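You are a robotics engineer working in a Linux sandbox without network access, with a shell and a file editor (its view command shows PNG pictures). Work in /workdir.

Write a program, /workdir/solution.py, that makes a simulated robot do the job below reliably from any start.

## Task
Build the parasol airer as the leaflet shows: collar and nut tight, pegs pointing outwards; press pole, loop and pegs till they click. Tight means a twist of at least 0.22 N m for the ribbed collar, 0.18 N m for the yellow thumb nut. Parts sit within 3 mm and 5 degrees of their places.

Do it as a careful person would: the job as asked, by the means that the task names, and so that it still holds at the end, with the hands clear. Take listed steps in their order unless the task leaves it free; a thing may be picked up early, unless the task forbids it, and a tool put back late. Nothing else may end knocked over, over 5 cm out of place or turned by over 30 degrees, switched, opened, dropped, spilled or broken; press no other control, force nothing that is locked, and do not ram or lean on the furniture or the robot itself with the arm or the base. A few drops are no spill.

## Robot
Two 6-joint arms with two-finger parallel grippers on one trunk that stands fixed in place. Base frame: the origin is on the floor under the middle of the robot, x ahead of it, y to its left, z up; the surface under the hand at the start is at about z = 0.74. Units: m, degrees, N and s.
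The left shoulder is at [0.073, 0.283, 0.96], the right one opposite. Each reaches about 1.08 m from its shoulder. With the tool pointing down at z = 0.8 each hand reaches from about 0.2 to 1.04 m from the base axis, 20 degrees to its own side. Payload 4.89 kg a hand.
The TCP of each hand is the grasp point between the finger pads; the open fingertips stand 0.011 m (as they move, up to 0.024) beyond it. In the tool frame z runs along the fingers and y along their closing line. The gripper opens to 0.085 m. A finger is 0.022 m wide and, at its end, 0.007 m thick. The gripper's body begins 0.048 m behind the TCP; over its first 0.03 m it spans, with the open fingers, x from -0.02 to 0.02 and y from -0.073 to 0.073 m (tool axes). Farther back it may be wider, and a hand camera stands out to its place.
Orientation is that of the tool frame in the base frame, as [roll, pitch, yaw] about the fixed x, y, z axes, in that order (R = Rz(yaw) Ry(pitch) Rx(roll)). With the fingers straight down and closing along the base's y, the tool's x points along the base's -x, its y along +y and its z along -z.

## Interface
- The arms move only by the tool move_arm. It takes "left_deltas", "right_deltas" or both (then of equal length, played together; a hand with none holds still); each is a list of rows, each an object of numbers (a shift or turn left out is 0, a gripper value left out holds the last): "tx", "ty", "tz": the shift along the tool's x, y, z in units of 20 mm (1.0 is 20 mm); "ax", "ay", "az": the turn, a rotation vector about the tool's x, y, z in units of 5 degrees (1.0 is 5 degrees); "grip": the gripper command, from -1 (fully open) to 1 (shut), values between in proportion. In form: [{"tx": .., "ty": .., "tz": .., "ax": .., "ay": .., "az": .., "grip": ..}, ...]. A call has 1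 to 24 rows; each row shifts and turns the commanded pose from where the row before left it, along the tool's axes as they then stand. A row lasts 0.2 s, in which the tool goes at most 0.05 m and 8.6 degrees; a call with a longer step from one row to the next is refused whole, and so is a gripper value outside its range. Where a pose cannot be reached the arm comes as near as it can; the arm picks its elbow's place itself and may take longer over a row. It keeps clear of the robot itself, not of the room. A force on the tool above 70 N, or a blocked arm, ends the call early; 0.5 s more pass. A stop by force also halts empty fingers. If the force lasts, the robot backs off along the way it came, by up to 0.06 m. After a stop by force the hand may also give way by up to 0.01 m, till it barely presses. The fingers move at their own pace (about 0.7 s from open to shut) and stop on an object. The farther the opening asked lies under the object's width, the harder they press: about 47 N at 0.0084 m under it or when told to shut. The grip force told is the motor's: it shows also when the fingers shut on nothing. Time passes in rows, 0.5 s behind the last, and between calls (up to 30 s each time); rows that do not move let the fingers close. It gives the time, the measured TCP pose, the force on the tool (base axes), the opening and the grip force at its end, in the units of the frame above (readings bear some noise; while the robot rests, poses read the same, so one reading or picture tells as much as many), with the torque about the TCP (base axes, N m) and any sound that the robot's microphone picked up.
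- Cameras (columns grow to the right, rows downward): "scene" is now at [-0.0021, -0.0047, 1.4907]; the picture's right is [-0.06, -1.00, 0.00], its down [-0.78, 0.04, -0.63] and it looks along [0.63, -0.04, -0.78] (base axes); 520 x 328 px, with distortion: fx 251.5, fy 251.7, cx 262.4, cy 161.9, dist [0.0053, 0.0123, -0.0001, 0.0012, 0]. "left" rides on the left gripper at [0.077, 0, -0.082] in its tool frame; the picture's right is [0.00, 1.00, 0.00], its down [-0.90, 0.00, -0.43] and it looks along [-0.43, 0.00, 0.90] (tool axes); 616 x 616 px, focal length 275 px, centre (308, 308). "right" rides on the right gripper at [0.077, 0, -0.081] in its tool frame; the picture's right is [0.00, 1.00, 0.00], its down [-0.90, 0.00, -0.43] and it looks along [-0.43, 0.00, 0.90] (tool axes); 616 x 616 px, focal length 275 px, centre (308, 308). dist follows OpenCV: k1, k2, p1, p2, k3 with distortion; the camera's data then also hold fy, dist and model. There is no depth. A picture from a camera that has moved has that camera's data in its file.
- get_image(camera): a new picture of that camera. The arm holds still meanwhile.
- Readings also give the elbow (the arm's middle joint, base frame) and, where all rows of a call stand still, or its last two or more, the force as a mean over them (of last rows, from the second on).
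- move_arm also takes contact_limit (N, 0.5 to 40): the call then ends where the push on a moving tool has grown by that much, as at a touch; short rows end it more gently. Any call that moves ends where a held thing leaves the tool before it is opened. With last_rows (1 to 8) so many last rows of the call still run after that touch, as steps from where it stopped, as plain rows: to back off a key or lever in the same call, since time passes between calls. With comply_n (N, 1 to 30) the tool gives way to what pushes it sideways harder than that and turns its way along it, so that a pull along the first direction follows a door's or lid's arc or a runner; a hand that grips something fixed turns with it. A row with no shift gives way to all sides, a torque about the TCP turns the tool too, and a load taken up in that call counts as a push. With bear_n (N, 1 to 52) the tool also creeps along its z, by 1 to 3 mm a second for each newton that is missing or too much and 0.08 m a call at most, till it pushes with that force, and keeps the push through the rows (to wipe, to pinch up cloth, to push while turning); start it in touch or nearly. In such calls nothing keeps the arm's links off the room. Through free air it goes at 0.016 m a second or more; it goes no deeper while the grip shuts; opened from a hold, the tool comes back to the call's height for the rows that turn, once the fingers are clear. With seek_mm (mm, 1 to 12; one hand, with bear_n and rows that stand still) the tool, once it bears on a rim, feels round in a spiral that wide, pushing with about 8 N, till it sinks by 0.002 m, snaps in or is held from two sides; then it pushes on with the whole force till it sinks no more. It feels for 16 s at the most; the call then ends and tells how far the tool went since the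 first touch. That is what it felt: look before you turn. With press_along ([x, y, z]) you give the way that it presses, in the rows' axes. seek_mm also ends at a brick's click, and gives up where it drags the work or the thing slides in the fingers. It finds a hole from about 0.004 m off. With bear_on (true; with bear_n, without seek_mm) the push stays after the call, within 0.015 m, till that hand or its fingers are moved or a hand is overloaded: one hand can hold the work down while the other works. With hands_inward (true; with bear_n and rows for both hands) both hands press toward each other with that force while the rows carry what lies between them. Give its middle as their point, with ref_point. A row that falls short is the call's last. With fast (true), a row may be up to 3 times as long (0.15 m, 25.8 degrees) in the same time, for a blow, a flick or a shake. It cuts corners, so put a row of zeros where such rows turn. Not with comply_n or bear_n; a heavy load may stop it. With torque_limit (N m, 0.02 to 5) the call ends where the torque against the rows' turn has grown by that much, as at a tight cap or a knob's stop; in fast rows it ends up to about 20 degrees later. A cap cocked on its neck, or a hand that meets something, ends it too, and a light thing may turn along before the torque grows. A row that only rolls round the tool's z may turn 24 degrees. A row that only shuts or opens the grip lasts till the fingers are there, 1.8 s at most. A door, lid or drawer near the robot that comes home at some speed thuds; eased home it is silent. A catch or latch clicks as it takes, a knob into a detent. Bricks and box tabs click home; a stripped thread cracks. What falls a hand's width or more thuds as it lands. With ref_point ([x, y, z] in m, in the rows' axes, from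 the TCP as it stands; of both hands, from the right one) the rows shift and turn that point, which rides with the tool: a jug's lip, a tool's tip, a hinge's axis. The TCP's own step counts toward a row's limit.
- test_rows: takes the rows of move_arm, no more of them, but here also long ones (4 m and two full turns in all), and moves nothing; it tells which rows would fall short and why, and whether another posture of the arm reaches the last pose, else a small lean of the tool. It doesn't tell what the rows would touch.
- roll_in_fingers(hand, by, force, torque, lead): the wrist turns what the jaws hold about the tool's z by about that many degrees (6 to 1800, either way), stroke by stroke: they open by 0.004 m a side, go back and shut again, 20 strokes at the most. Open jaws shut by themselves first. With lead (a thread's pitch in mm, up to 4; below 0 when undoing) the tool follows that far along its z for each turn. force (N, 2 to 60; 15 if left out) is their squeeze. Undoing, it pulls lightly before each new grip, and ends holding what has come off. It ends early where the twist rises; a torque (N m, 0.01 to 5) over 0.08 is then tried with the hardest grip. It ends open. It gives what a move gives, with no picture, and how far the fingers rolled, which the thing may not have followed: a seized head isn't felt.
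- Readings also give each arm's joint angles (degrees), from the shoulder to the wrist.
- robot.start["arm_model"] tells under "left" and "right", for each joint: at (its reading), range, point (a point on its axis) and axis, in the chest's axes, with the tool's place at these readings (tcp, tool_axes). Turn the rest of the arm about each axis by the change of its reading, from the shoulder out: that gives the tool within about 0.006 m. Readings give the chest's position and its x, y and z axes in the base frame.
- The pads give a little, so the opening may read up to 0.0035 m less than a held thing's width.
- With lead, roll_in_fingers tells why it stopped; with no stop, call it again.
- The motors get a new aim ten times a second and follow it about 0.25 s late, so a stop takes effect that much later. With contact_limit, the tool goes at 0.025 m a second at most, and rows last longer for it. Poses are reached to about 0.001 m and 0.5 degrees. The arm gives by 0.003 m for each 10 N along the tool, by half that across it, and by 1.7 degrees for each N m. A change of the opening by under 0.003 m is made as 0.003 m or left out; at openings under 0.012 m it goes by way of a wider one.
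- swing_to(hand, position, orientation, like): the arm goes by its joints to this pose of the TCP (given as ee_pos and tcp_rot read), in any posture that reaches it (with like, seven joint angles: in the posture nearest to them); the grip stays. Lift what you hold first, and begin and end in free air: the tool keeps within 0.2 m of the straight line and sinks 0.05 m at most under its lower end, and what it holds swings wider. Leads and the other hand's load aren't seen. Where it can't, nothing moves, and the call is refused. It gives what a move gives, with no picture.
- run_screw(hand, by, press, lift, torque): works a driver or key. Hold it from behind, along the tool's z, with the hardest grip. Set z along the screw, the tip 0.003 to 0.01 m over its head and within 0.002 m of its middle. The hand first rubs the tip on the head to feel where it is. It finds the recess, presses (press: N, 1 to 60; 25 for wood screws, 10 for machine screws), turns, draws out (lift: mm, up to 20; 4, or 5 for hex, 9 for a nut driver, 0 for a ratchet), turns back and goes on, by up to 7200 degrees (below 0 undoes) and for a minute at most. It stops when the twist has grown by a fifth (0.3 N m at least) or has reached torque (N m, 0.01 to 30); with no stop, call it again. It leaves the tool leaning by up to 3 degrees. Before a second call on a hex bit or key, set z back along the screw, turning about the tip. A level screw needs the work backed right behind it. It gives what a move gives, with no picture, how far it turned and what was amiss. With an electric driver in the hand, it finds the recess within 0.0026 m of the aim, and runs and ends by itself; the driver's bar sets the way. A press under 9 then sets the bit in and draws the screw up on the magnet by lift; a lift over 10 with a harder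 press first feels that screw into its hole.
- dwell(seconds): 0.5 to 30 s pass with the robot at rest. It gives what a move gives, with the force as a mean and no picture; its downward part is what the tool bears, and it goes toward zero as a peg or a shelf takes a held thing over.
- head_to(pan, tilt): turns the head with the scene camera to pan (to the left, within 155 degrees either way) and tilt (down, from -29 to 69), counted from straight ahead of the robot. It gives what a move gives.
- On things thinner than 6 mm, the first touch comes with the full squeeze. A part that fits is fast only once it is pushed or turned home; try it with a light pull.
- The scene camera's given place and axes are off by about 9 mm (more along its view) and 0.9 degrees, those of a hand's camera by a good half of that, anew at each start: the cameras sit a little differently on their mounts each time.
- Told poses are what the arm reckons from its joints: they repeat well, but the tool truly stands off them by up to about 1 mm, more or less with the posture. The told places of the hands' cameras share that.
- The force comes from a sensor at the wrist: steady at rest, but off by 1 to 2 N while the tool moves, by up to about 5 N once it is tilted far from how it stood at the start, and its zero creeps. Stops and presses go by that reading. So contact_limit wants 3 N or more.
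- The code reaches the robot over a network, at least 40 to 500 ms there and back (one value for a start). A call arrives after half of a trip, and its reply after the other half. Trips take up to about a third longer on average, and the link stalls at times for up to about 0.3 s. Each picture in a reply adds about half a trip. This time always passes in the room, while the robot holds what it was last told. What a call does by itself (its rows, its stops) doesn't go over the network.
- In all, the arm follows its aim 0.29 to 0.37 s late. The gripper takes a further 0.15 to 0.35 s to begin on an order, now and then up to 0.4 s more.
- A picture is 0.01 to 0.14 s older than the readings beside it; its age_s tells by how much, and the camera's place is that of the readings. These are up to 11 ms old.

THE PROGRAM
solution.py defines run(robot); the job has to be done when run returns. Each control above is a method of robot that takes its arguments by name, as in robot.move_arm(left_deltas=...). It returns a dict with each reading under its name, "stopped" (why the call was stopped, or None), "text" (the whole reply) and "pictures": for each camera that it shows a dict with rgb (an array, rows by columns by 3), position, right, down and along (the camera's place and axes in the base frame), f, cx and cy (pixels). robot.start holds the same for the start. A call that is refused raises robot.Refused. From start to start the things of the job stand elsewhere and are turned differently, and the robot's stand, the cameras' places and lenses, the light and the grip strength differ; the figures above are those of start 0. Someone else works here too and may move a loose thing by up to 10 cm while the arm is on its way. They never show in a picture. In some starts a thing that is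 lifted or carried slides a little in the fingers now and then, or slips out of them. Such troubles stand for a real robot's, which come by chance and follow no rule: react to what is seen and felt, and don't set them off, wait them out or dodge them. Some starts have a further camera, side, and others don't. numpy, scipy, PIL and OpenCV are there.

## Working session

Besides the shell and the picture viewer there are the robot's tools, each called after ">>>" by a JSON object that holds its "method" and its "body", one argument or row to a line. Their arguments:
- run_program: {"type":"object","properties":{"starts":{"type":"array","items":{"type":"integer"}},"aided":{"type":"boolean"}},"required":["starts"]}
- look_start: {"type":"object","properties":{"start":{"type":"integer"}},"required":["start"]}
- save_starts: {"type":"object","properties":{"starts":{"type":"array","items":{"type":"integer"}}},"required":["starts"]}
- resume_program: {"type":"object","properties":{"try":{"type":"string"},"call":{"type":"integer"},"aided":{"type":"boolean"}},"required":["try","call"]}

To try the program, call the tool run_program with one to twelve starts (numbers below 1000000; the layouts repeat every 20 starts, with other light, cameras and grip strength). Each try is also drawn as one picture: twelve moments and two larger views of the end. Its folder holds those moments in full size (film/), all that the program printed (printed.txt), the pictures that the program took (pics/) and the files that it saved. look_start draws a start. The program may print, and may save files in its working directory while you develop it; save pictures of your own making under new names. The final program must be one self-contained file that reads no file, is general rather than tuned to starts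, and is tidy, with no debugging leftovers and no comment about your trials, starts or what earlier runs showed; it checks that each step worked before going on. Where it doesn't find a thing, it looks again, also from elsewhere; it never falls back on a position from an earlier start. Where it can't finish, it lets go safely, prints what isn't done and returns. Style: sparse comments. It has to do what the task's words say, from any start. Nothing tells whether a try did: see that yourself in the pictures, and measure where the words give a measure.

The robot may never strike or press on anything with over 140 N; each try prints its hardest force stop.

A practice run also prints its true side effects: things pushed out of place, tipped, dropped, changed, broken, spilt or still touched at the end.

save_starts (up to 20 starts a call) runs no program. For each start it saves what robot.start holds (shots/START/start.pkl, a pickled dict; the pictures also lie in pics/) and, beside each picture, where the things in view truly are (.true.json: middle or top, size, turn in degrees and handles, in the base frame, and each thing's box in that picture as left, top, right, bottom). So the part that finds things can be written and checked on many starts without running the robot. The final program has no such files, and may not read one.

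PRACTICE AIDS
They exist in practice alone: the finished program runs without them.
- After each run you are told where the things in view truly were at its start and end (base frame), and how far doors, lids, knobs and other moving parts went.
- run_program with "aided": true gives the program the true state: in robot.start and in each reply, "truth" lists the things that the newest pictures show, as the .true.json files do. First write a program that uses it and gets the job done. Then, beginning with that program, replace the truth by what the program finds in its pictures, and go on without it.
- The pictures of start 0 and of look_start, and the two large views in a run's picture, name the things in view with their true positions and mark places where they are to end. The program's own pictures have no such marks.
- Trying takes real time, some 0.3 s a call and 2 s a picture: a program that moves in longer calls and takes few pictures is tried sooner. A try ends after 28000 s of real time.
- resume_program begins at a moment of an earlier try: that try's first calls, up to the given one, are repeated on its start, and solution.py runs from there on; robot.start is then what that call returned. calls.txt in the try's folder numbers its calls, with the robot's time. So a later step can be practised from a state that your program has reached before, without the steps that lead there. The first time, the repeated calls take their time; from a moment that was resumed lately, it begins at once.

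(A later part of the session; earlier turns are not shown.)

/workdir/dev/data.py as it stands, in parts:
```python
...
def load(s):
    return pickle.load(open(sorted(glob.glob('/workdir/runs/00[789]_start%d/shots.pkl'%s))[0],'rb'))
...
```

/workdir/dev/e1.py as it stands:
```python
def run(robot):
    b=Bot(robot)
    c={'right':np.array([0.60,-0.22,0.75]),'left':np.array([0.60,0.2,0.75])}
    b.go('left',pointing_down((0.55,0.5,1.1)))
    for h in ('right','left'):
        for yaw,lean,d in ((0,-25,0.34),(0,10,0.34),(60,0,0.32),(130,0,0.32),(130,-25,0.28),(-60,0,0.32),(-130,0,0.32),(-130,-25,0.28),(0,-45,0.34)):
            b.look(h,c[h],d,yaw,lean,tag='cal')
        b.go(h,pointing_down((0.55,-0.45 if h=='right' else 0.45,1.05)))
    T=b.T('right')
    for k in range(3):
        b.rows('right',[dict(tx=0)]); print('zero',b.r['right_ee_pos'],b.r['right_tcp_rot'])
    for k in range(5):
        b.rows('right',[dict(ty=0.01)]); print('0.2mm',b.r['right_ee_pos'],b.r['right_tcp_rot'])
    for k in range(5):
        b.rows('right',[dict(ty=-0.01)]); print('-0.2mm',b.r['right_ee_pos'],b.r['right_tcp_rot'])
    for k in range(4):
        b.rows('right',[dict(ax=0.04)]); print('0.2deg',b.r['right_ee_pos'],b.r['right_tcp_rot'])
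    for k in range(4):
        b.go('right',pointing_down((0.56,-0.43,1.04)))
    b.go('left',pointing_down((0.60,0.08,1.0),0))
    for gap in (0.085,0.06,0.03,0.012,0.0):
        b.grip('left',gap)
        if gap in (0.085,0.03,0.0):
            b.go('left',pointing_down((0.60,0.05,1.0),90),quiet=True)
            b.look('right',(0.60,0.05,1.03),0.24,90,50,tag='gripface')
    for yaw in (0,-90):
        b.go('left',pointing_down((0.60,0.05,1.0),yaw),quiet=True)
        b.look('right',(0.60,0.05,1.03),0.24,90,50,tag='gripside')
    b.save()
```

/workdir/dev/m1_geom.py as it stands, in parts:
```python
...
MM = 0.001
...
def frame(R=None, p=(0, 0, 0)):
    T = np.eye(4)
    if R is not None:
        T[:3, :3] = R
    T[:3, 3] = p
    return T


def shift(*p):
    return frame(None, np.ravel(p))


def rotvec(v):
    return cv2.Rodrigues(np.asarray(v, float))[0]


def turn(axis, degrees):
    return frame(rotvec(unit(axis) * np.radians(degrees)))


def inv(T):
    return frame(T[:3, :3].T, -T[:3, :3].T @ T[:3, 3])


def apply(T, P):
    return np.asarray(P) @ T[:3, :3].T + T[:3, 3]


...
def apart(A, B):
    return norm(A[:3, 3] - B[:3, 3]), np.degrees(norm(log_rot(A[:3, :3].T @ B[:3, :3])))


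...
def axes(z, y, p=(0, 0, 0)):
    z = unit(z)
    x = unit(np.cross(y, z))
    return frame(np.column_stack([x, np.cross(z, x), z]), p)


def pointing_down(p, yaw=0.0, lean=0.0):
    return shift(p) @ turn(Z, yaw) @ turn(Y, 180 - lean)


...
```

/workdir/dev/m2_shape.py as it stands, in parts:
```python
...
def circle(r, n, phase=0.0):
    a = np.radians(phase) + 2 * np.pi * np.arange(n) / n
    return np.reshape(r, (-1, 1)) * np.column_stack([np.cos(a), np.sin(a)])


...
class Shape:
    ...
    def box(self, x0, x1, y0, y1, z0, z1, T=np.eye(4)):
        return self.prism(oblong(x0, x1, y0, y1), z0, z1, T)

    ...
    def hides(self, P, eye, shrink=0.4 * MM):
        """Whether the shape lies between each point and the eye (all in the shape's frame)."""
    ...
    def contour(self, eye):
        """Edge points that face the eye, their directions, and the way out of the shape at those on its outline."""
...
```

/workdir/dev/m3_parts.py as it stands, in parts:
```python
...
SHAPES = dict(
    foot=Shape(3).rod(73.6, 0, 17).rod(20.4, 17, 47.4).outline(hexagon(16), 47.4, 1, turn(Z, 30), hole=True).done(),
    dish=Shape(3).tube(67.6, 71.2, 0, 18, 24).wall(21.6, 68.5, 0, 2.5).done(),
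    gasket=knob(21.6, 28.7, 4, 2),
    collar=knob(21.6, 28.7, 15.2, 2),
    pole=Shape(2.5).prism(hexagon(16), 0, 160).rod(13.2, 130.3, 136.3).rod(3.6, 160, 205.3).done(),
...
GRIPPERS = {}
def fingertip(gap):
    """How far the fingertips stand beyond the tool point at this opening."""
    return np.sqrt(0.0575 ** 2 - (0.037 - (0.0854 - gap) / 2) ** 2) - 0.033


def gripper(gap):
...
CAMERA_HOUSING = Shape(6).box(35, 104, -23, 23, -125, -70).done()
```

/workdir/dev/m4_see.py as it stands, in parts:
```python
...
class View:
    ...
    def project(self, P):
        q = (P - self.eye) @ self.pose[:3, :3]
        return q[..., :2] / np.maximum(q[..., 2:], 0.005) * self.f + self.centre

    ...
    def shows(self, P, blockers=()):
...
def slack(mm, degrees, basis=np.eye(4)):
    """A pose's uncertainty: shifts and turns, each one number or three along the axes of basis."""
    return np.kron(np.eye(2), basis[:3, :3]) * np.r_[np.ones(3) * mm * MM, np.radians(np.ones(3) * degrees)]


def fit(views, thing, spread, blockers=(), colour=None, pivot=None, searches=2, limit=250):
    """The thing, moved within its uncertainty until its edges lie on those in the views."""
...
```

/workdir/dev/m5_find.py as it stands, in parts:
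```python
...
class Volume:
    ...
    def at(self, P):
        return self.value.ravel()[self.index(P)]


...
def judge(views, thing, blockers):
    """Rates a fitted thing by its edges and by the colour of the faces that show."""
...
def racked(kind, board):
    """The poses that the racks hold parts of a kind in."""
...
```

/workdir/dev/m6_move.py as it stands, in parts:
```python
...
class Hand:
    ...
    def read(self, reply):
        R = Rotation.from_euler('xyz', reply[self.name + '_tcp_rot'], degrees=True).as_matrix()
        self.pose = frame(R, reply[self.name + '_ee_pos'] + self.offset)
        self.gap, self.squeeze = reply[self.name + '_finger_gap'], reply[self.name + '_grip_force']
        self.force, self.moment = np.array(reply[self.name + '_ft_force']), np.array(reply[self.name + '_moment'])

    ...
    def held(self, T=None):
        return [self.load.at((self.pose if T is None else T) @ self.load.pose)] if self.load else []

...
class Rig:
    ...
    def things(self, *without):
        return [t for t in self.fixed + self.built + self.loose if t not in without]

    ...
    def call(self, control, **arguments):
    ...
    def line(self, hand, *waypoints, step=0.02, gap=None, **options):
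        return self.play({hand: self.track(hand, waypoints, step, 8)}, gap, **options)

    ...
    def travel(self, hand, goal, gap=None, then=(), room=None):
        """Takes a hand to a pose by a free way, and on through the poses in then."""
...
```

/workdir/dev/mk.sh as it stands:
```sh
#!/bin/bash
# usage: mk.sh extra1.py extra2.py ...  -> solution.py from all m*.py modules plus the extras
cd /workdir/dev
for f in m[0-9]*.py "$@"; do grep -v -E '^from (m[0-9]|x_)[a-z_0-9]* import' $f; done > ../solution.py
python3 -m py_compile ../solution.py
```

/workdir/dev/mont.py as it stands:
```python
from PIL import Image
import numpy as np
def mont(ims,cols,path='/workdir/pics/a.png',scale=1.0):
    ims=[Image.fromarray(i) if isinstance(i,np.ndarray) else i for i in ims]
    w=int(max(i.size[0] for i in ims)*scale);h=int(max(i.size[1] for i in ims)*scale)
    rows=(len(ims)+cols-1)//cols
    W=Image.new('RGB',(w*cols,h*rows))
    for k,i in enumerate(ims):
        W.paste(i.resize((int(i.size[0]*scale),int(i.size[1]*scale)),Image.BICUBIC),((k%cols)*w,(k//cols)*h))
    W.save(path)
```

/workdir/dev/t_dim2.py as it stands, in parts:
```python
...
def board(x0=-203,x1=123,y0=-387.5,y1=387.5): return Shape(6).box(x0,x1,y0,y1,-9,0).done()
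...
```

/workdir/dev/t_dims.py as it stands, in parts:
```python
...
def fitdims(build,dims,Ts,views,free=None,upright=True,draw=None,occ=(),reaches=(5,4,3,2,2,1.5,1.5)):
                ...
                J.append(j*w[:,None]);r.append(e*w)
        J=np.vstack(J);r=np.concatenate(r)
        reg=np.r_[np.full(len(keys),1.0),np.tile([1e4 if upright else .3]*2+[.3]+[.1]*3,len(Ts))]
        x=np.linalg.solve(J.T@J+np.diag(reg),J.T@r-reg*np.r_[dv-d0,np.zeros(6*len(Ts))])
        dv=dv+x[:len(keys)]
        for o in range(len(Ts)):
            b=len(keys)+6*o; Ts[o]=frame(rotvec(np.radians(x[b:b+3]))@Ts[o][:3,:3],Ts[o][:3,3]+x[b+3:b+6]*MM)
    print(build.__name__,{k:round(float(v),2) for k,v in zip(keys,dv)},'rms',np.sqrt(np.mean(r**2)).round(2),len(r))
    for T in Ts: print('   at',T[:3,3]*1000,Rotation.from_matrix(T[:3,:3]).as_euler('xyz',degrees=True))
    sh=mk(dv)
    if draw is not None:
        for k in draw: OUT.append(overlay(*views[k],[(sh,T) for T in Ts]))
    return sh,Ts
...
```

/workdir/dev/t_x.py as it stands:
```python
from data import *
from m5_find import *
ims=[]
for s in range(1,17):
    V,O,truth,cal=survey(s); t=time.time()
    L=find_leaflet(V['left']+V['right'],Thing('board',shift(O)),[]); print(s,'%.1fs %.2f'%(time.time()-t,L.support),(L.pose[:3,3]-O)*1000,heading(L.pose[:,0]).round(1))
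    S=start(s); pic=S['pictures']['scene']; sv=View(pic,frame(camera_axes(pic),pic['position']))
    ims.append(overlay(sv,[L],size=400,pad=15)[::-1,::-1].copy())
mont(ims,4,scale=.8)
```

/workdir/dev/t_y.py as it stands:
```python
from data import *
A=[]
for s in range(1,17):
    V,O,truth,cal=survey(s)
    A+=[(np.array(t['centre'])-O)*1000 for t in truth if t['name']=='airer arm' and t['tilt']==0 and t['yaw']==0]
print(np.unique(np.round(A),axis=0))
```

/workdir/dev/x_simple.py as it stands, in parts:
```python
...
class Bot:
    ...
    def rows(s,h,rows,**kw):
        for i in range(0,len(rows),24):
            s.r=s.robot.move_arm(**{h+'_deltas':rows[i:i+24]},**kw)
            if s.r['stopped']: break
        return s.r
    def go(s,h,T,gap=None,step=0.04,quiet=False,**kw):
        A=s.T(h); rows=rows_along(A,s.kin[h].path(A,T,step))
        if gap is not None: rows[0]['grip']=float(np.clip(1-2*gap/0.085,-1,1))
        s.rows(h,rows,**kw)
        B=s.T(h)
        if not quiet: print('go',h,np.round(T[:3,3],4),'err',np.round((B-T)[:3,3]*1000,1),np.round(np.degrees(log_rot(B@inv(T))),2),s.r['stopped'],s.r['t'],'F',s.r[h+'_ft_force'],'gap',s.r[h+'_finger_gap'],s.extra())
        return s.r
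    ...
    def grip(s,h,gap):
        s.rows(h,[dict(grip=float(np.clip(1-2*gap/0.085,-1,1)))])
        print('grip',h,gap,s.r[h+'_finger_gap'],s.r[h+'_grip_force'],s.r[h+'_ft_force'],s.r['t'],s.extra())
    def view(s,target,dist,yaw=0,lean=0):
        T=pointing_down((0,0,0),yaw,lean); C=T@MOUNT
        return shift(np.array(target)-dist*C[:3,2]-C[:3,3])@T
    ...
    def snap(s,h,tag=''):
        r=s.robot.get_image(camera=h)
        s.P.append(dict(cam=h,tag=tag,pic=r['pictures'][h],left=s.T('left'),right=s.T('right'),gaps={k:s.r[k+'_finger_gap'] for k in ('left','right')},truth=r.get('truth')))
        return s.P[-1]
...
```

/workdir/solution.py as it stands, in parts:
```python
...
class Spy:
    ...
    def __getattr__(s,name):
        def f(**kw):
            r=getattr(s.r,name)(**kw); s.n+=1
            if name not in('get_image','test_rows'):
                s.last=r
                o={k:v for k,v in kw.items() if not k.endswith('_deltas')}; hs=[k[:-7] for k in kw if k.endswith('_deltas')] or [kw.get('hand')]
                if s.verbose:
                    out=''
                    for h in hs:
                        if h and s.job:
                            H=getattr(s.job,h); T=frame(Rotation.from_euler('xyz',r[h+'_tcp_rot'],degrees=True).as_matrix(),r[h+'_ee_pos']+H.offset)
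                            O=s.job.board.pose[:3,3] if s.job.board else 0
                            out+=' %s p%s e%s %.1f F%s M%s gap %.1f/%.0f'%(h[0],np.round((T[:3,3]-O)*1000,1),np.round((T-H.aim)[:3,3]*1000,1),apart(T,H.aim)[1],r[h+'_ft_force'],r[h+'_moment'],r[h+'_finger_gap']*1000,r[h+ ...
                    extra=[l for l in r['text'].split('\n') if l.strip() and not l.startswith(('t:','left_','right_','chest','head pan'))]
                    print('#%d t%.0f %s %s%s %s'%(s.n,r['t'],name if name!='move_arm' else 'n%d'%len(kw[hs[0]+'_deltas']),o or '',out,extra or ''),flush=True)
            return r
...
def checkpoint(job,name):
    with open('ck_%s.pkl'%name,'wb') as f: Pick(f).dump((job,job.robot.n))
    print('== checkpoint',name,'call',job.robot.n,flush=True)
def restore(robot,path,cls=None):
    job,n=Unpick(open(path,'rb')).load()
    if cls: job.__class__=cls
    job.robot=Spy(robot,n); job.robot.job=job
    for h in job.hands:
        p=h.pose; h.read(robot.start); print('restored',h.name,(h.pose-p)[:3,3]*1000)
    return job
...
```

View /workdir/pics/a.png

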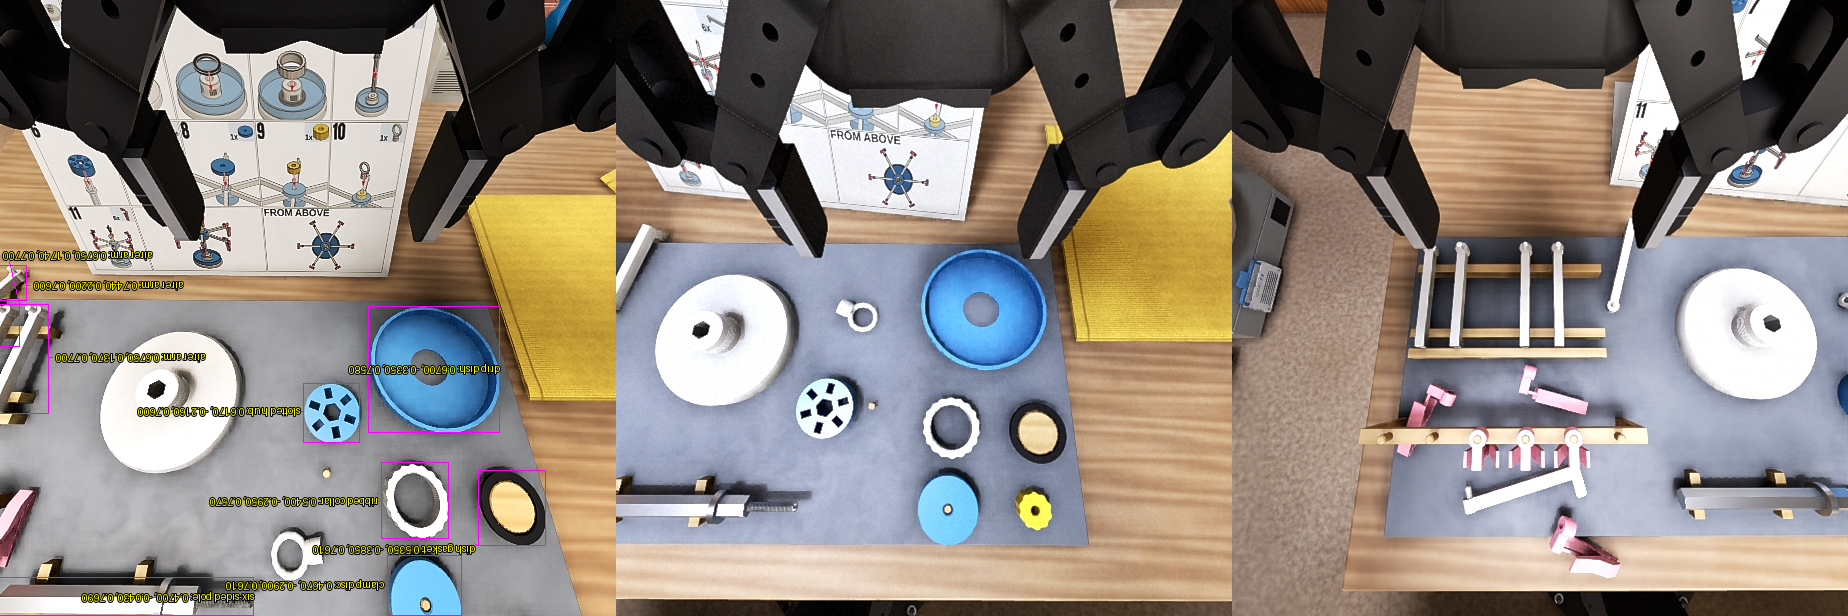

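```bash
cd /workdir/dev; rm -f e1.py e2.py t_cal.py t_x.py t_y.py x_simple.py t_dims.py t_truecal.py truecal.pkl base0.py
cat > x_dev.py <<'E'
import pickle,os,time,traceback
np.set_printoptions(precision=2,suppress=True,linewidth=170)
cv2.setNumThreads(1)
LOG=[None]
def log(*a):
    if LOG[0] is None: LOG[0]=open('log.txt','a')
    print(*a,file=LOG[0],flush=True)
def v1(v,k=1,n=1): return '('+' '.join('%.*f'%(n,x*k) for x in v)+')'
class Spy:
    """counts calls and logs replies"""
    def __init__(s,robot,n=0): s.r=robot; s.start=robot.start; s.Refused=robot.Refused; s.n=n; s.job=None; s.last=robot.start
    def __getattr__(s,name):
        def f(**kw):
            try: r=getattr(s.r,name)(**kw)
            except s.Refused as e:
                log('REFUSED',name,e); raise
            s.n+=1
            if name not in('get_image','test_rows'):
                s.last=r
                o=' '.join('%s=%s'%(k,np.round(v,3) if not isinstance(v,(str,bool)) else v) for k,v in kw.items() if not k.endswith('_deltas') and k not in('hand','fast')); hs=[k[:-7] for k in kw if k.endswith('_deltas')] or [kw.get('hand')]
                out=''
                for h in hs:
                    if h and s.job:
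                        H=getattr(s.job,h); T=frame(Rotation.from_euler('xyz',r[h+'_tcp_rot'],degrees=True).as_matrix(),r[h+'_ee_pos']+H.offset)
                        O=s.job.board.pose[:3,3] if s.job.board else 0
                        out+=' %s p%s e%s %.1f F%s M%s g%.1f/%.0f'%(h[0].upper(),v1(T[:3,3]-O,1000),v1((T-H.aim)[:3,3],1000),apart(T,H.aim)[1],v1(r[h+'_ft_force'],1,0),v1(r[h+'_moment'],1,2),r[h+'_finger_gap']*1000,r[h+'_grip_force'])
                extra=[l for l in r['text'].split('\n') if l.strip() and not l.startswith(('t:','left_','right_','chest','head pan')) and 'joints allow' not in l]
                log('#%d t%.0f %s %s%s %s'%(s.n,r['t'],name if name!='move_arm' else 'n%d'%len(kw[hs[0]+'_deltas']),o,out,' | '.join(extra)))
            return r
        return f
def pr(T): return '%s %s'%(v1(T[:3,3],1000),v1(Rotation.from_matrix(T[:3,:3]).as_euler('xyz',degrees=True)))
def rel(job,T): return pr(inv(job.board.pose)@T)
class Pick(pickle.Pickler):
    def persistent_id(s,o):
        if type(o).__name__=='Shape':
            for k,v in SHAPES.items():
                if v is o: return ('S',k)
            for k,v in GRIPPERS.items():
                if v is o: return ('G',k)
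            if o is CAMERA_HOUSING: return ('C',0)
        if isinstance(o,Spy): return ('R',0)
        if isinstance(o,type) and o.__name__ in globals() and globals()[o.__name__] is o and o.__name__[0].isupper() and o.__name__ not in('Rotation',): return ('T',o.__name__)
    def reducer_override(s,o):
        if type(o).__name__=='View': o.maps={}
        return NotImplemented
class Unpick(pickle.Unpickler):
    def persistent_load(s,p): return dict(S=lambda k:SHAPES[k],G=lambda k:gripper(k*MM),C=lambda k:CAMERA_HOUSING,R=lambda k:None,T=lambda k:globals()[k])[p[0]](p[1])
def checkpoint(job,name):
    with open('ck_%s.pkl'%name,'wb') as f: Pick(f).dump((job,job.robot.n))
    log('== checkpoint',name,'call',job.robot.n)
def restore(robot,path,cls=None):
    job,n=Unpick(open(path,'rb')).load()
    if cls: job.__class__=cls
    job.robot=Spy(robot,n); job.robot.job=job
    for h in job.hands:
        p=h.pose; h.read(robot.start)
        if apart(p,h.pose)[0]>.001: log('restored',h.name,(h.pose-p)[:3,3]*1000)
    return job
def fresh(robot,cls):
    spy=Spy(robot); job=cls(spy); spy.job=job; return job
def keep(name,obj):
    with open(name+'.pkl','wb') as f: Pick(f).dump(obj)
def fetch(path): return Unpick(open(path,'rb')).load()
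def overlay(view,things,size=440,pad=12,blockers=(),box=None):
    pts=[]
    for t in things:
        eye=apply(inv(t.pose),view.eye); P,_,_=t.shape.contour(eye); P=apply(t.pose,P[~t.shape.hides(P,eye)])
        P=P[view.shows(P,[b for b in [*things,*blockers] if b is not t])]; pts.append(view.project(P))
    A=np.vstack(pts+[np.zeros((0,2))])
    if box is None and not len(A): box=(308,308,308)
    if box is None: c=(A.min(0)+A.max(0))/2; r=(A.max(0)-A.min(0)).max()/2+pad
    else: c,r=np.array(box[:2]),box[2]
    k=size/(2*r)
    im=cv2.warpAffine(view.rgb,np.array([[k,0,size/2-k*c[0]],[0,k,size/2-k*c[1]]]),(size,size),flags=cv2.INTER_CUBIC)
    for i,uv in enumerate(pts):
        for p in (uv-c)*k+size/2: cv2.circle(im,(int(round(p[0])),int(round(p[1]))),1 if k>2.0 else 0,[(0,220,0),(255,0,0),(0,0,255),(200,0,200),(0,160,160),(255,128,0)][i%6],-1)
    return np.ascontiguousarray(im[::-1,::-1])
def draw(job,name,view,things,**kw):
    im=overlay(view,things,**kw); name='%03d_%s'%(job.robot.n,name)
    cv2.putText(im,name,(3,14),0,.5,(255,255,0),2); cv2.putText(im,name,(3,14),0,.5,(0,0,0),1)
    cv2.imwrite('o_%s.jpg'%name,im[...,::-1])
E
cat > show.py <<'E'
#!/usr/bin/env python3
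# show.py RUN [glob ...] : montage of the overlay pictures of a run
import sys,glob; from mont import mont; from PIL import Image
d=glob.glob('/workdir/runs/%s*'%sys.argv[1])[0]; F=sorted(sum([glob.glob(d+'/o_*%s*.jpg'%g) for g in (sys.argv[2:] or [''])],[]))[-20:]
n=len(F); cols=4 if n>6 else 3 if n>4 else max(n,1) if n<4 else 4
mont([Image.open(f) for f in F],cols if n<=12 else 5,scale=1 if n<=8 else .8 if n<=12 else .7); print(n)
E
chmod +x show.py
cat > m8_grasp.py <<'E'
from m7_survey import *


# ---------------------------------------------------------------- ways to hold the parts

class Grasp:
    """The tool's pose in a part's axes, the part's width there, and the cost of picking and of fitting the part so."""

    def __init__(self, pose, width, picking, fitting):
        self.pose, self.width, self.picking, self.fitting = pose, width, picking, fitting


def pinches(points, closing, width, ahead, tilts, depths, fitting=None, spins=(0,)):
    """Grasps whose fingertips pass a point by a depth (mm), the approach tilted about the closing line."""
    grasps = []
    for point, tilt, depth, side, spin in itertools.product(points, tilts, depths, (1, -1), spins):
        z = rotvec(closing * np.radians(tilt)) @ ahead
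        pose = turn(Z, spin) @ axes(z, side * closing, np.array(point) * MM + z * (depth * MM - fingertip(width * MM)))
        cost = 0.15 * (depths[0] - depth)
        grasps.append(Grasp(pose, width * MM, cost, None if fitting is None else cost + fitting(point, tilt)))
    return grasps
E
cat > e5.py <<'E'
def down(p,yaw): return pointing_down(p,yaw)
class X1(Survey):
    def part(s,kind): return [t for t in s.loose if t.kind==kind][0]
    def pick(s,hand,thing,G,width,opening,shut=0):
        T=thing.pose@G
        s.travel(hand,T@shift(0,0,-.05),gap=opening)
        v=s.snap(hand); new=fit([v],thing,slack(1,1),s.things(thing)); log('pre',thing.kind,pr(inv(thing.pose)@new.pose),'%.2f'%new.support); draw(s,'pre_'+thing.kind,v,[new])
        s.line(hand,T); s.grip(hand,shut)
        s.loose.remove(thing); hand.load=thing.at(inv(hand.pose)@thing.pose)
        s.line(hand,shift(0,0,.04)@hand.aim)
    def hover(s,hand,goal,up,targets):
        s.travel(hand,shift(0,0,up)@goal@inv(hand.load.pose))
        v=s.snap(hand); held=hand.held()[0]
        new=fit([v],held,slack((2,1,1.5),(2,3,2),hand.pose),s.things()); log('held',pr(inv(held.pose)@new.pose),'%.2f'%new.support)
        hand.load=new.at(inv(hand.pose)@new.pose)
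        tt=[fit([v],t,slack((1,1,.3),(.3,.3,1)),s.things(t)+[new]) for t in targets]
        for a,b in zip(targets,tt): log('target',a.kind,pr(inv(a.pose)@b.pose),'%.2f'%b.support)
        draw(s,'hover_'+held.kind,v,[new]+tt)
        return tt[0].pose@inv(targets[0].pose)
    def drop(s,hand,opening,back=.06):
        t=hand.held()[0]; s.grip(hand,opening); hand.load=None; s.built.append(t); log('placed',t.kind,rel(s,t.pose))
        s.line(hand,hand.aim@shift(0,0,-back))
        v=s.snap(hand); n=fit([v],t,slack(1,1),s.things(t)); log('after',rel(s,n.pose),'%.2f'%n.support); draw(s,'after_'+t.kind,v,[n,s.built[0]])
def run(robot):
    s=restore(robot,'/workdir/runs/009_start9/ck_survey.pkl',X1); R,L=s.right,s.left; O=s.board.pose
    foot=s.built[0]
    s.travel(L,pointing_down(apply(O,(-.1,.33,.25)),0))
    d=s.part('dish'); d.pose=shift(*d.pose[:2,3],O[2,3])
    G=pointing_down((0,-.0694,.005+fingertip(.0036)),0)
    s.pick(R,d,G,.0036,.025)
    goal=O@shift(0,0,.017)
    D=s.hover(R,goal,.045,[foot])
    T=D@goal@inv(R.load.pose)
    s.line(R,shift(0,0,.034)@T); s.line(R,shift(0,0,-.003)@T,contact_limit=4)
    s.drop(R,.02)
    checkpoint(s,'dish')
    g=s.part('gasket'); g.pose=shift(*g.pose[:2,3],O[2,3]+.01)
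    s.pick(R,g,pointing_down((0,0,-.003+fingertip(.0574)),0),.0574,.072,.054)
    goal=O@shift(0,0,.0195)
    D=s.hover(R,goal,.045,[foot,s.built[1]])
    T=D@goal@inv(R.load.pose)
    s.line(R,shift(0,0,.032)@T); s.line(R,shift(0,0,-.003)@T,contact_limit=4)
    s.drop(R,.068)
    checkpoint(s,'gasket')
    c=s.part('collar'); c.pose=shift(*c.pose[:2,3],O[2,3])
    s.pick(R,c,pointing_down((0,0,.003+fingertip(.0574)),0),.0574,.072)
    goal=O@shift(0,0,.0235)
    D=s.hover(R,goal,.045,[foot,s.built[1]])
    T=D@goal@inv(R.load.pose)
    s.line(R,shift(0,0,.028)@T); s.line(R,shift(0,0,-.003)@T,contact_limit=4)
    log('collar at',rel(s,R.held()[0].pose))
    checkpoint(s,'collar_on')
    s.call('roll_in_fingers',hand='right',by=720,lead=3,torque=.28,force=20); R.aim=R.pose
    log(rel(s,R.pose))
    s.drop(R,.072)
E
./mk.sh x_dev.py e5.py
```

```text
(no output)
```

>>> {"method": "resume_program", "body": {
  "try": "009_start9",
  "call": 18
}}

```text
start 9: the program ran to its end; ended at 128 s after 38 calls; force stops 0; side effects: none; picture: runs/010_start9/film.png
truly, at the start (base frame, m): drip dish middle [0.62, -0.285, 0.758], turned -90.0 degrees; dish gasket middle [0.485, -0.335, 0.761], turned -90.0 degrees; slotted hub middle [0.509, -0.114, 0.76], turned -72.0 degrees; airer arm middle [0.625, 0.372, 0.77], turned 0.0 degrees; airer arm middle [0.625, 0.335, 0.77], turned 0.0 degrees; airer arm middle [0.422, 0.261, 0.755], turned 105.0 degrees; airer arm middle [0.625, 0.261, 0.77], turned 0.0 degrees; airer arm middle [0.625, 0.224, 0.77], turned 0.0 degrees; airer arm middle [0.666, 0.145, 0.756], turned 165.0 degrees; clamp disc middle [0.417, -0.24, 0.761], turned -90.0 degrees; ribbed collar middle [0.49, -0.245, 0.757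], turned -90.0 degrees; six-sided pole middle [0.42, 0.007, 0.769], turned 97.0 degrees; clip-on peg middle [0.521, 0.229, 0.756], turned 164.0 degrees; clip-on peg middle [0.488, 0.362, 0.756], turned 67.0 degrees; clip-on peg middle [0.477, 0.298, 0.795], turned -180.0 degrees; clip-on peg middle [0.477, 0.26, 0.795], turned -180.0 degrees
truly, at the end (base frame, m): drip dish middle [0.584, 0.009, 0.776], turned -90.0 degrees; dish gasket middle [0.485, -0.335, 0.761], turned -90.0 degrees; slotted hub middle [0.509, -0.114, 0.76], turned -72.0 degrees; airer arm middle [0.625, 0.372, 0.77], turned 0.0 degrees; airer arm middle [0.625, 0.335, 0.77], turned 0.0 degrees; airer arm middle [0.422, 0.261, 0.755], turned 105.0 degrees; airer arm middle [0.625, 0.261, 0.77], turned 0.0 degrees; airer arm middle [0.625, 0.224, 0.77], turned 0.0 degrees; airer arm middle [0.665, 0.145, 0.756], turned 165.0 degrees; clamp disc middle [0.417, -0.24, 0.761], turned -90.0 degrees; ribbed collar middle [0.585, 0.01, 0.785], turned -100.0 degrees; six-sided pole middle [0.42, 0.007, 0.769], turned 97.0 degrees; clip-on peg middle [0.521, 0.229, 0.756], turned 164.0 degrees; clip-on peg middle [0.488, 0.362, 0.756], turned 67.0 degrees; clip-on peg middle [0.477, 0.298, 0.795], turned -180.0 degrees; clip-on peg middle [0.477, 0.26, 0.795], turned -180.0 degrees
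```

```bash
cd /workdir; cat runs/010_start9/log.txt; dev/show.py 010
```

```text
#19 t19 n10  L p(-100.3 330.2 250.1) e(-0.4 0.2 0.1) 0.1 F(0 -1 1) M(0.10 0.04 0.01) g85.1/0 
#20 t22 n10  R p(34.5 -363.4 79.7) e(-0.2 0.0 0.3) 0.2 F(0 -0 0) M(0.06 0.08 0.01) g24.8/0 
pre dish (-0.1 -0.2 1.3) (0.1 0.1 0.0) 0.66
#22 t24 n5  R p(35.0 -363.2 29.2) e(0.3 0.2 -0.2) 0.1 F(1 -0 0) M(0.06 0.12 0.00) g24.8/0 
#23 t25 n1  R p(34.9 -363.1 29.2) e(0.2 0.3 -0.2) 0.3 F(1 -0 0) M(0.13 0.13 0.00) g4.4/34 
#24 t27 n5  R p(34.6 -362.9 69.7) e(-0.1 0.5 0.3) 0.1 F(0 -0 -1) M(0.01 0.06 -0.03) g4.4/34 
#25 t30 n12  R p(0.5 -68.6 90.5) e(0.3 0.5 -0.7) 0.1 F(0 -0 -0) M(-0.01 0.04 0.01) g4.4/34 
held (0.3 0.3 -0.1) (-0.6 -0.1 0.0) 0.62
target foot (-1.1 0.2 0.3) (-0.1 0.3 -0.0) 0.64
#27 t32 n3  R p(-0.6 -69.1 79.9) e(0.4 0.4 -0.1) 0.4 F(0 -0 -0) M(-0.02 0.08 0.02) g4.4/34 
#28 t34 n5 contact_limit=4 R p(-0.8 -69.1 47.1) e(0.2 0.4 4.1) 0.3 F(1 -1 1) M(0.14 0.19 -0.01) g4.4/34 stopped in row 5 (right hand): the force on the tool changed by as much as was asked; the commanded pose now lies on the row's line, as far along as the tool got
#29 t36 n1  R p(-0.8 -69.0 47.1) e(0.0 0.1 0.0) 0.0 F(1 -1 0) M(0.12 0.10 0.01) g20.0/0 
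placed dish (-0.7 0.5 18.3) (-0.2 -0.1 0.0)
#30 t37 n6  R p(-0.6 -70.0 107.0) e(0.1 -0.2 -0.1) 0.4 F(0 0 -0) M(0.00 0.02 -0.02) g20.0/0 
after (-0.9 0.7 19.1) (0.1 0.0 0.0) 0.64
== checkpoint dish call 31
#32 t40 n7  R p(-100.3 -344.3 76.4) e(-0.2 -0.4 -0.3) 0.2 F(0 0 0) M(-0.07 0.07 -0.02) g72.5/0 
pre gasket (-0.3 -0.3 0.8) (0.1 -0.5 -0.0) 0.62
#34 t42 n5  R p(-100.7 -343.9 26.8) e(-0.6 -0.0 0.1) 0.2 F(1 -0 0) M(0.03 0.12 0.00) g72.5/0 
#35 t43 n1  R p(-100.7 -344.0 26.8) e(-0.6 -0.1 0.1) 0.2 F(0 -0 0) M(0.04 0.05 -0.01) g58.0/10 
#36 t45 n5  R p(-99.8 -344.2 66.5) e(0.3 -0.3 -0.2) 0.2 F(0 -0 0) M(0.05 0.03 -0.01) g54.5/0 stopped in row 5 (right hand): the held thing left the tool; the commanded pose is now the measured one
#37 t48 n11  R p(-1.4 0.6 81.0) e(-0.9 0.8 -0.3) 0.1 F(0 0 0) M(-0.01 0.00 -0.02) g54.5/0 
held (0.2 -0.1 0.9) (-0.8 -3.6 -0.0) 0.20
target foot (-1.5 1.3 0.4) (0.1 0.2 0.0) 0.67
target dish (-0.4 0.3 0.5) (0.1 -0.0 0.0) 0.62
#39 t50 n3  R p(-1.7 1.2 68.1) e(-0.5 0.2 0.4) 0.1 F(1 -0 0) M(0.08 0.10 -0.01) g54.5/0 
#40 t52 n5 contact_limit=4 R p(-2.0 1.2 43.3) e(-0.8 0.2 10.6) 0.2 F(1 -0 1) M(-0.03 0.11 0.00) g54.5/0 stopped in row 4 (right hand): the force on the tool changed by as much as was asked; the commanded pose now lies on the row's line, as far along as the tool got
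#41 t53 n1  R p(-2.0 1.2 43.3) e(0.0 0.0 0.0) 0.1 F(1 -0 -0) M(0.04 0.09 0.01) g68.3/0 
placed gasket (-2.2 1.5 27.4) (-0.0 0.0 -0.0)
#42 t55 n6  R p(2.6 0.3 103.3) e(0.6 -0.1 0.1) 0.1 F(0 0 0) M(-0.06 0.03 0.00) g68.3/0 
after (-1.2 1.6 27.7) (-0.0 0.1 -0.0) 0.25
== checkpoint gasket call 43
#44 t58 n7  R p(-94.8 -254.5 72.4) e(0.2 -0.6 -0.3) 0.4 F(1 -0 -0) M(0.07 0.11 0.00) g72.5/0 
pre collar (0.2 -0.0 0.1) (-0.2 -1.0 0.0) 0.61
#46 t60 n5  R p(-94.6 -254.3 22.0) e(0.4 -0.4 -0.7) 0.4 F(0 0 1) M(-0.09 0.09 0.01) g72.5/0 
#47 t62 n1  R p(-94.6 -254.3 22.2) e(0.4 -0.4 -0.5) 0.4 F(1 0 1) M(-0.04 0.10 0.00) g58.9/36 
#48 t64 n5  R p(-94.9 -254.3 62.4) e(0.1 -0.4 -0.3) 0.3 F(0 -0 -0) M(0.03 0.09 0.00) g58.9/36 
#49 t66 n9  R p(0.4 -0.8 90.8) e(-0.1 -0.4 0.1) 0.3 F(0 -0 0) M(0.08 0.03 -0.01) g58.9/36 
held (-0.3 -0.5 1.5) (0.3 -1.4 -0.0) 0.49
target foot (-1.5 1.2 0.1) (0.0 0.1 -0.0) 0.56
target dish (-0.4 0.2 0.5) (0.0 0.1 -0.0) 0.57
#51 t68 n3  R p(0.2 0.8 71.6) e(0.3 -0.5 -0.7) 0.3 F(0 0 0) M(-0.03 0.09 0.00) g58.9/36 
#52 t70 n4 contact_limit=4 R p(0.6 1.0 53.6) e(0.7 -0.3 12.3) 0.3 F(-0 0 1) M(-0.07 0.01 0.01) g58.9/35 stopped in row 3 (right hand): the force on the tool changed by as much as was asked; the commanded pose now lies on the row's line, as far along as the tool got
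collar at (-0.8 1.0 33.0) (0.4 0.2 -0.1)
== checkpoint collar_on call 52
#53 t125 roll_in_fingers by=720 lead=3 torque=0.28 force=20 R p(0.1 0.9 51.6) e(-0.5 -0.1 -2.0) 0.6 F(1 -0 0) M(0.04 0.14 -0.01) g73.1/0 fingers rolled: 720.0 | strokes: 6
(0.1 0.9 51.6) (179.5 -1.9 179.5)
#54 t126 n1  R p(0.1 0.9 51.7) e(0.0 0.0 0.1) 0.0 F(1 -0 1) M(0.01 0.14 -0.01) g73.1/0 
placed collar (-1.3 1.0 31.0) (0.7 0.1 -0.6)
#55 t128 n6  R p(2.2 0.2 111.3) e(0.1 -0.2 -0.3) 0.4 F(0 0 -0) M(-0.01 0.05 -0.01) g73.1/0 
after (-1.7 1.1 30.6) (0.5 -0.5 -0.6) 0.63
9
```

View /workdir/pics/a.png

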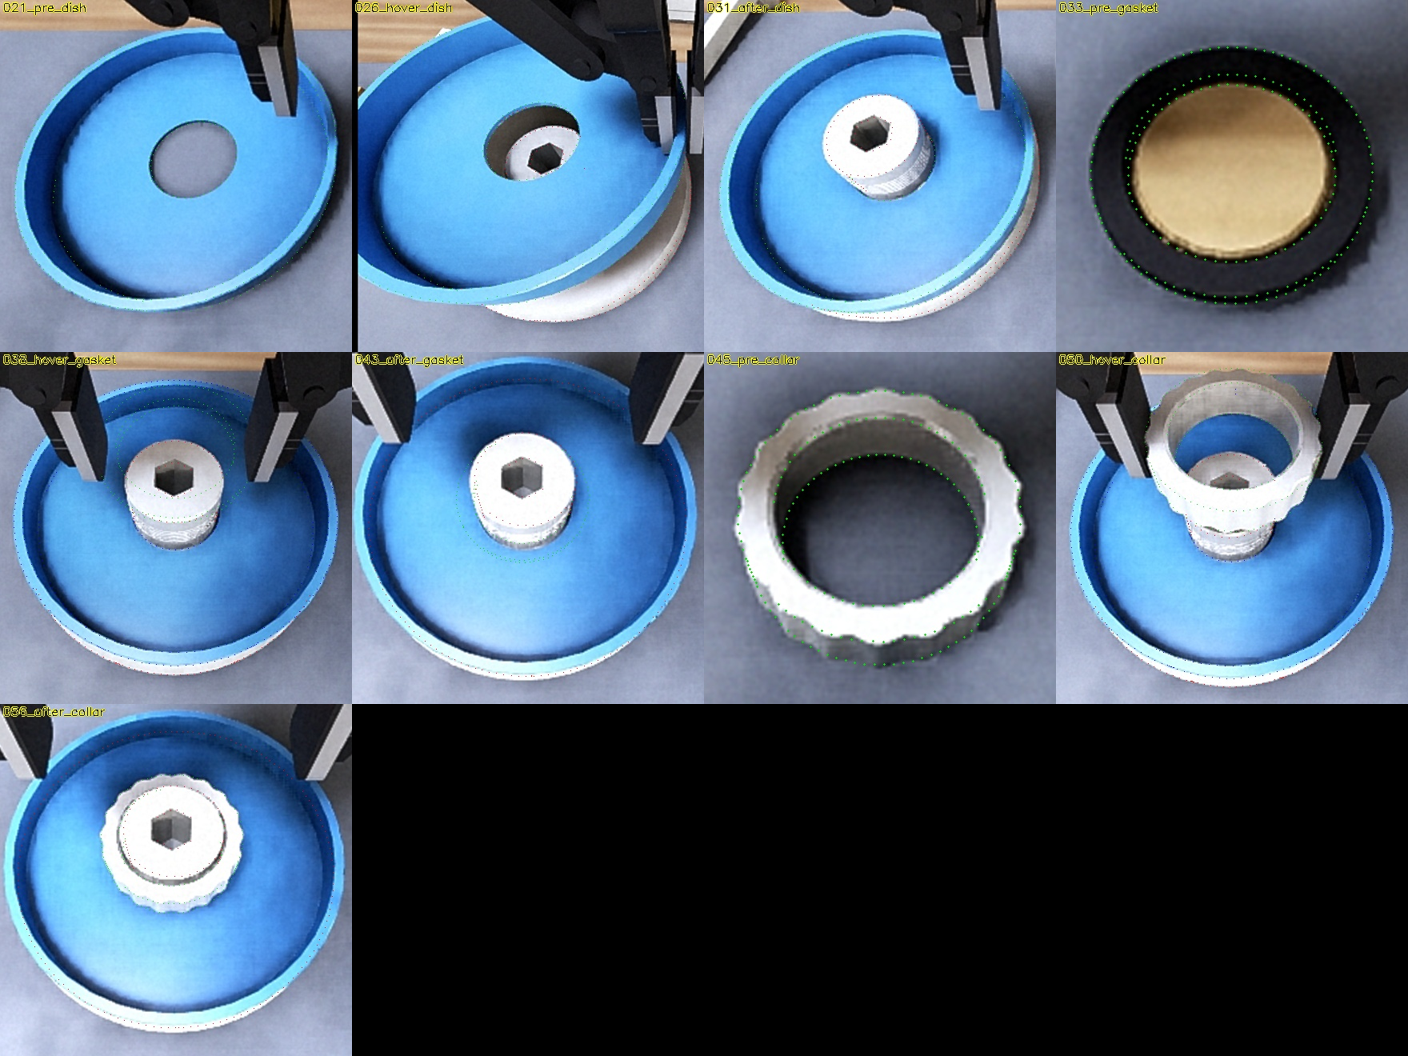

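```bash
cd /workdir/dev; cat > t.py <<'E'
from m7_survey import *
exec(open('x_dev.py').read())
from mont import mont
V=fetch('/workdir/runs/009_start9/views.pkl'); job,n=fetch('/workdir/runs/009_start9/ck_survey.pkl')
g=[t for t in job.loose if t.kind=='gasket'][0]
from PIL import Image
ims=[]
for v in V[1]+V[0][1:2]:
    c=v.project(g.middle); ims.append(overlay(v,[],box=(c[0],c[1],40),size=300))
import glob
ims.append(np.array(Image.open('/workdir/runs/010_start9/pics/000_scene.png').resize((300,190))) if os.path.exists('/workdir/runs/010_start9/pics/000_scene.png') else ims[0])
mont(ims,4)
E
python3 t.py; ls ../runs/010_start9/film
```

```text
00_0s.png
01_5s.png
02_10s.png
03_22s.png
04_27s.png
05_34s.png
06_40s.png
07_48s.png
08_53s.png
09_66s.png
10_125s.png
11_128s.png
```

View /workdir/pics/a.png

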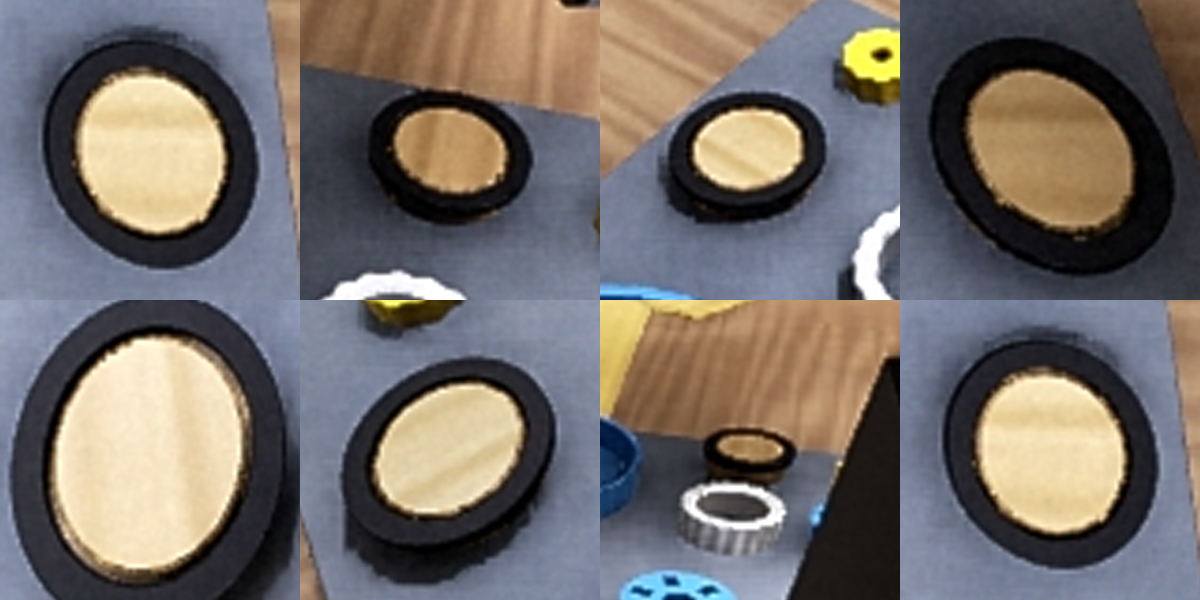

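View /workdir/runs/010_start9/film.png

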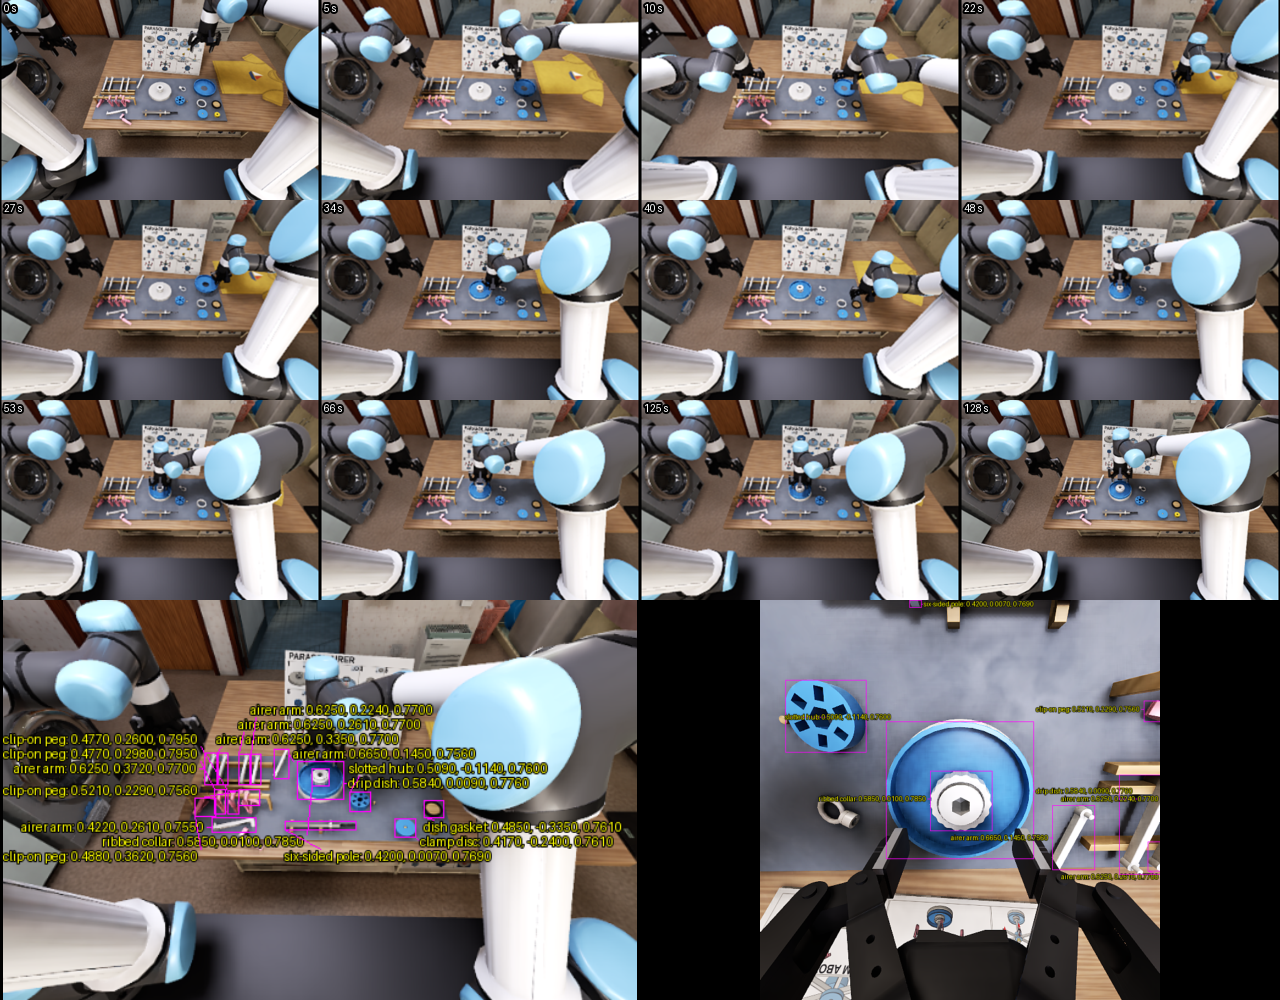

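```bash
cd /workdir/dev; cat > t.py <<'E'
from m7_survey import *
exec(open('x_dev.py').read())
from mont import mont
ims=[]
for s in (9,0,17,19):
    V=fetch('/workdir/runs/009_start%d/views.pkl'%s); job,n=fetch('/workdir/runs/009_start%d/ck_survey.pkl'%s)
    others=[t for t in job.things() if t.kind!='pole']
    for roll in (0,20,40):
        t=racked('pole',job.board)[0]; t.pose=t.pose@turn(Z,roll)
        f=judge(V[0]+V[1],fit(V[0]+V[1],t,slack((1,1,3),(1,1,8),t.pose),others),others)
        print(s,roll,pr(inv(racked('pole',job.board)[0].pose)@f.pose),'%.2f %.2f %.0f'%(f.support,f.tint,f.seen))
        if roll==0: F=f
    v=V[1][3]; ims.append(overlay(v,[F],size=700)[230:470]); v=V[1][5]; ims.append(overlay(v,[],size=700,box=(*v.project(F.middle),90))[230:470])
mont(ims,2)
E
python3 t.py
```

```text
9 0 (0.3 -0.4 -0.3) (-0.2 0.0 -0.9) 0.60 0.53 1534
9 20 (0.3 -0.7 -0.2) (-0.2 0.1 1.4) 0.60 0.45 1549
9 40 (0.6 0.4 -0.4) (-0.0 -0.1 54.3) 0.59 0.49 1530
0 0 (0.4 -0.8 -0.3) (-0.2 -0.0 0.6) 0.60 0.46 1532
0 20 (0.5 -0.9 -0.3) (-0.3 -0.0 2.0) 0.59 0.45 1536
0 40 (1.1 0.7 -0.3) (-0.1 -0.3 51.4) 0.56 0.50 1491
17 0 (0.9 -0.3 -0.2) (0.0 -0.3 -1.8) 0.57 0.53 1440
17 20 (1.0 -0.5 -0.2) (0.0 -0.3 0.9) 0.56 0.56 1477
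17 40 (0.9 -0.2 -0.1) (-0.2 -0.2 55.4) 0.56 0.54 1455
19 0 (0.8 -0.2 -0.5) (0.0 -0.2 -1.3) 0.57 0.49 1546
19 20 (0.8 -0.4 -0.5) (-0.0 -0.1 0.7) 0.57 0.47 1564
19 40 (0.9 0.1 -0.5) (-0.1 -0.2 56.5) 0.57 0.46 1535
```

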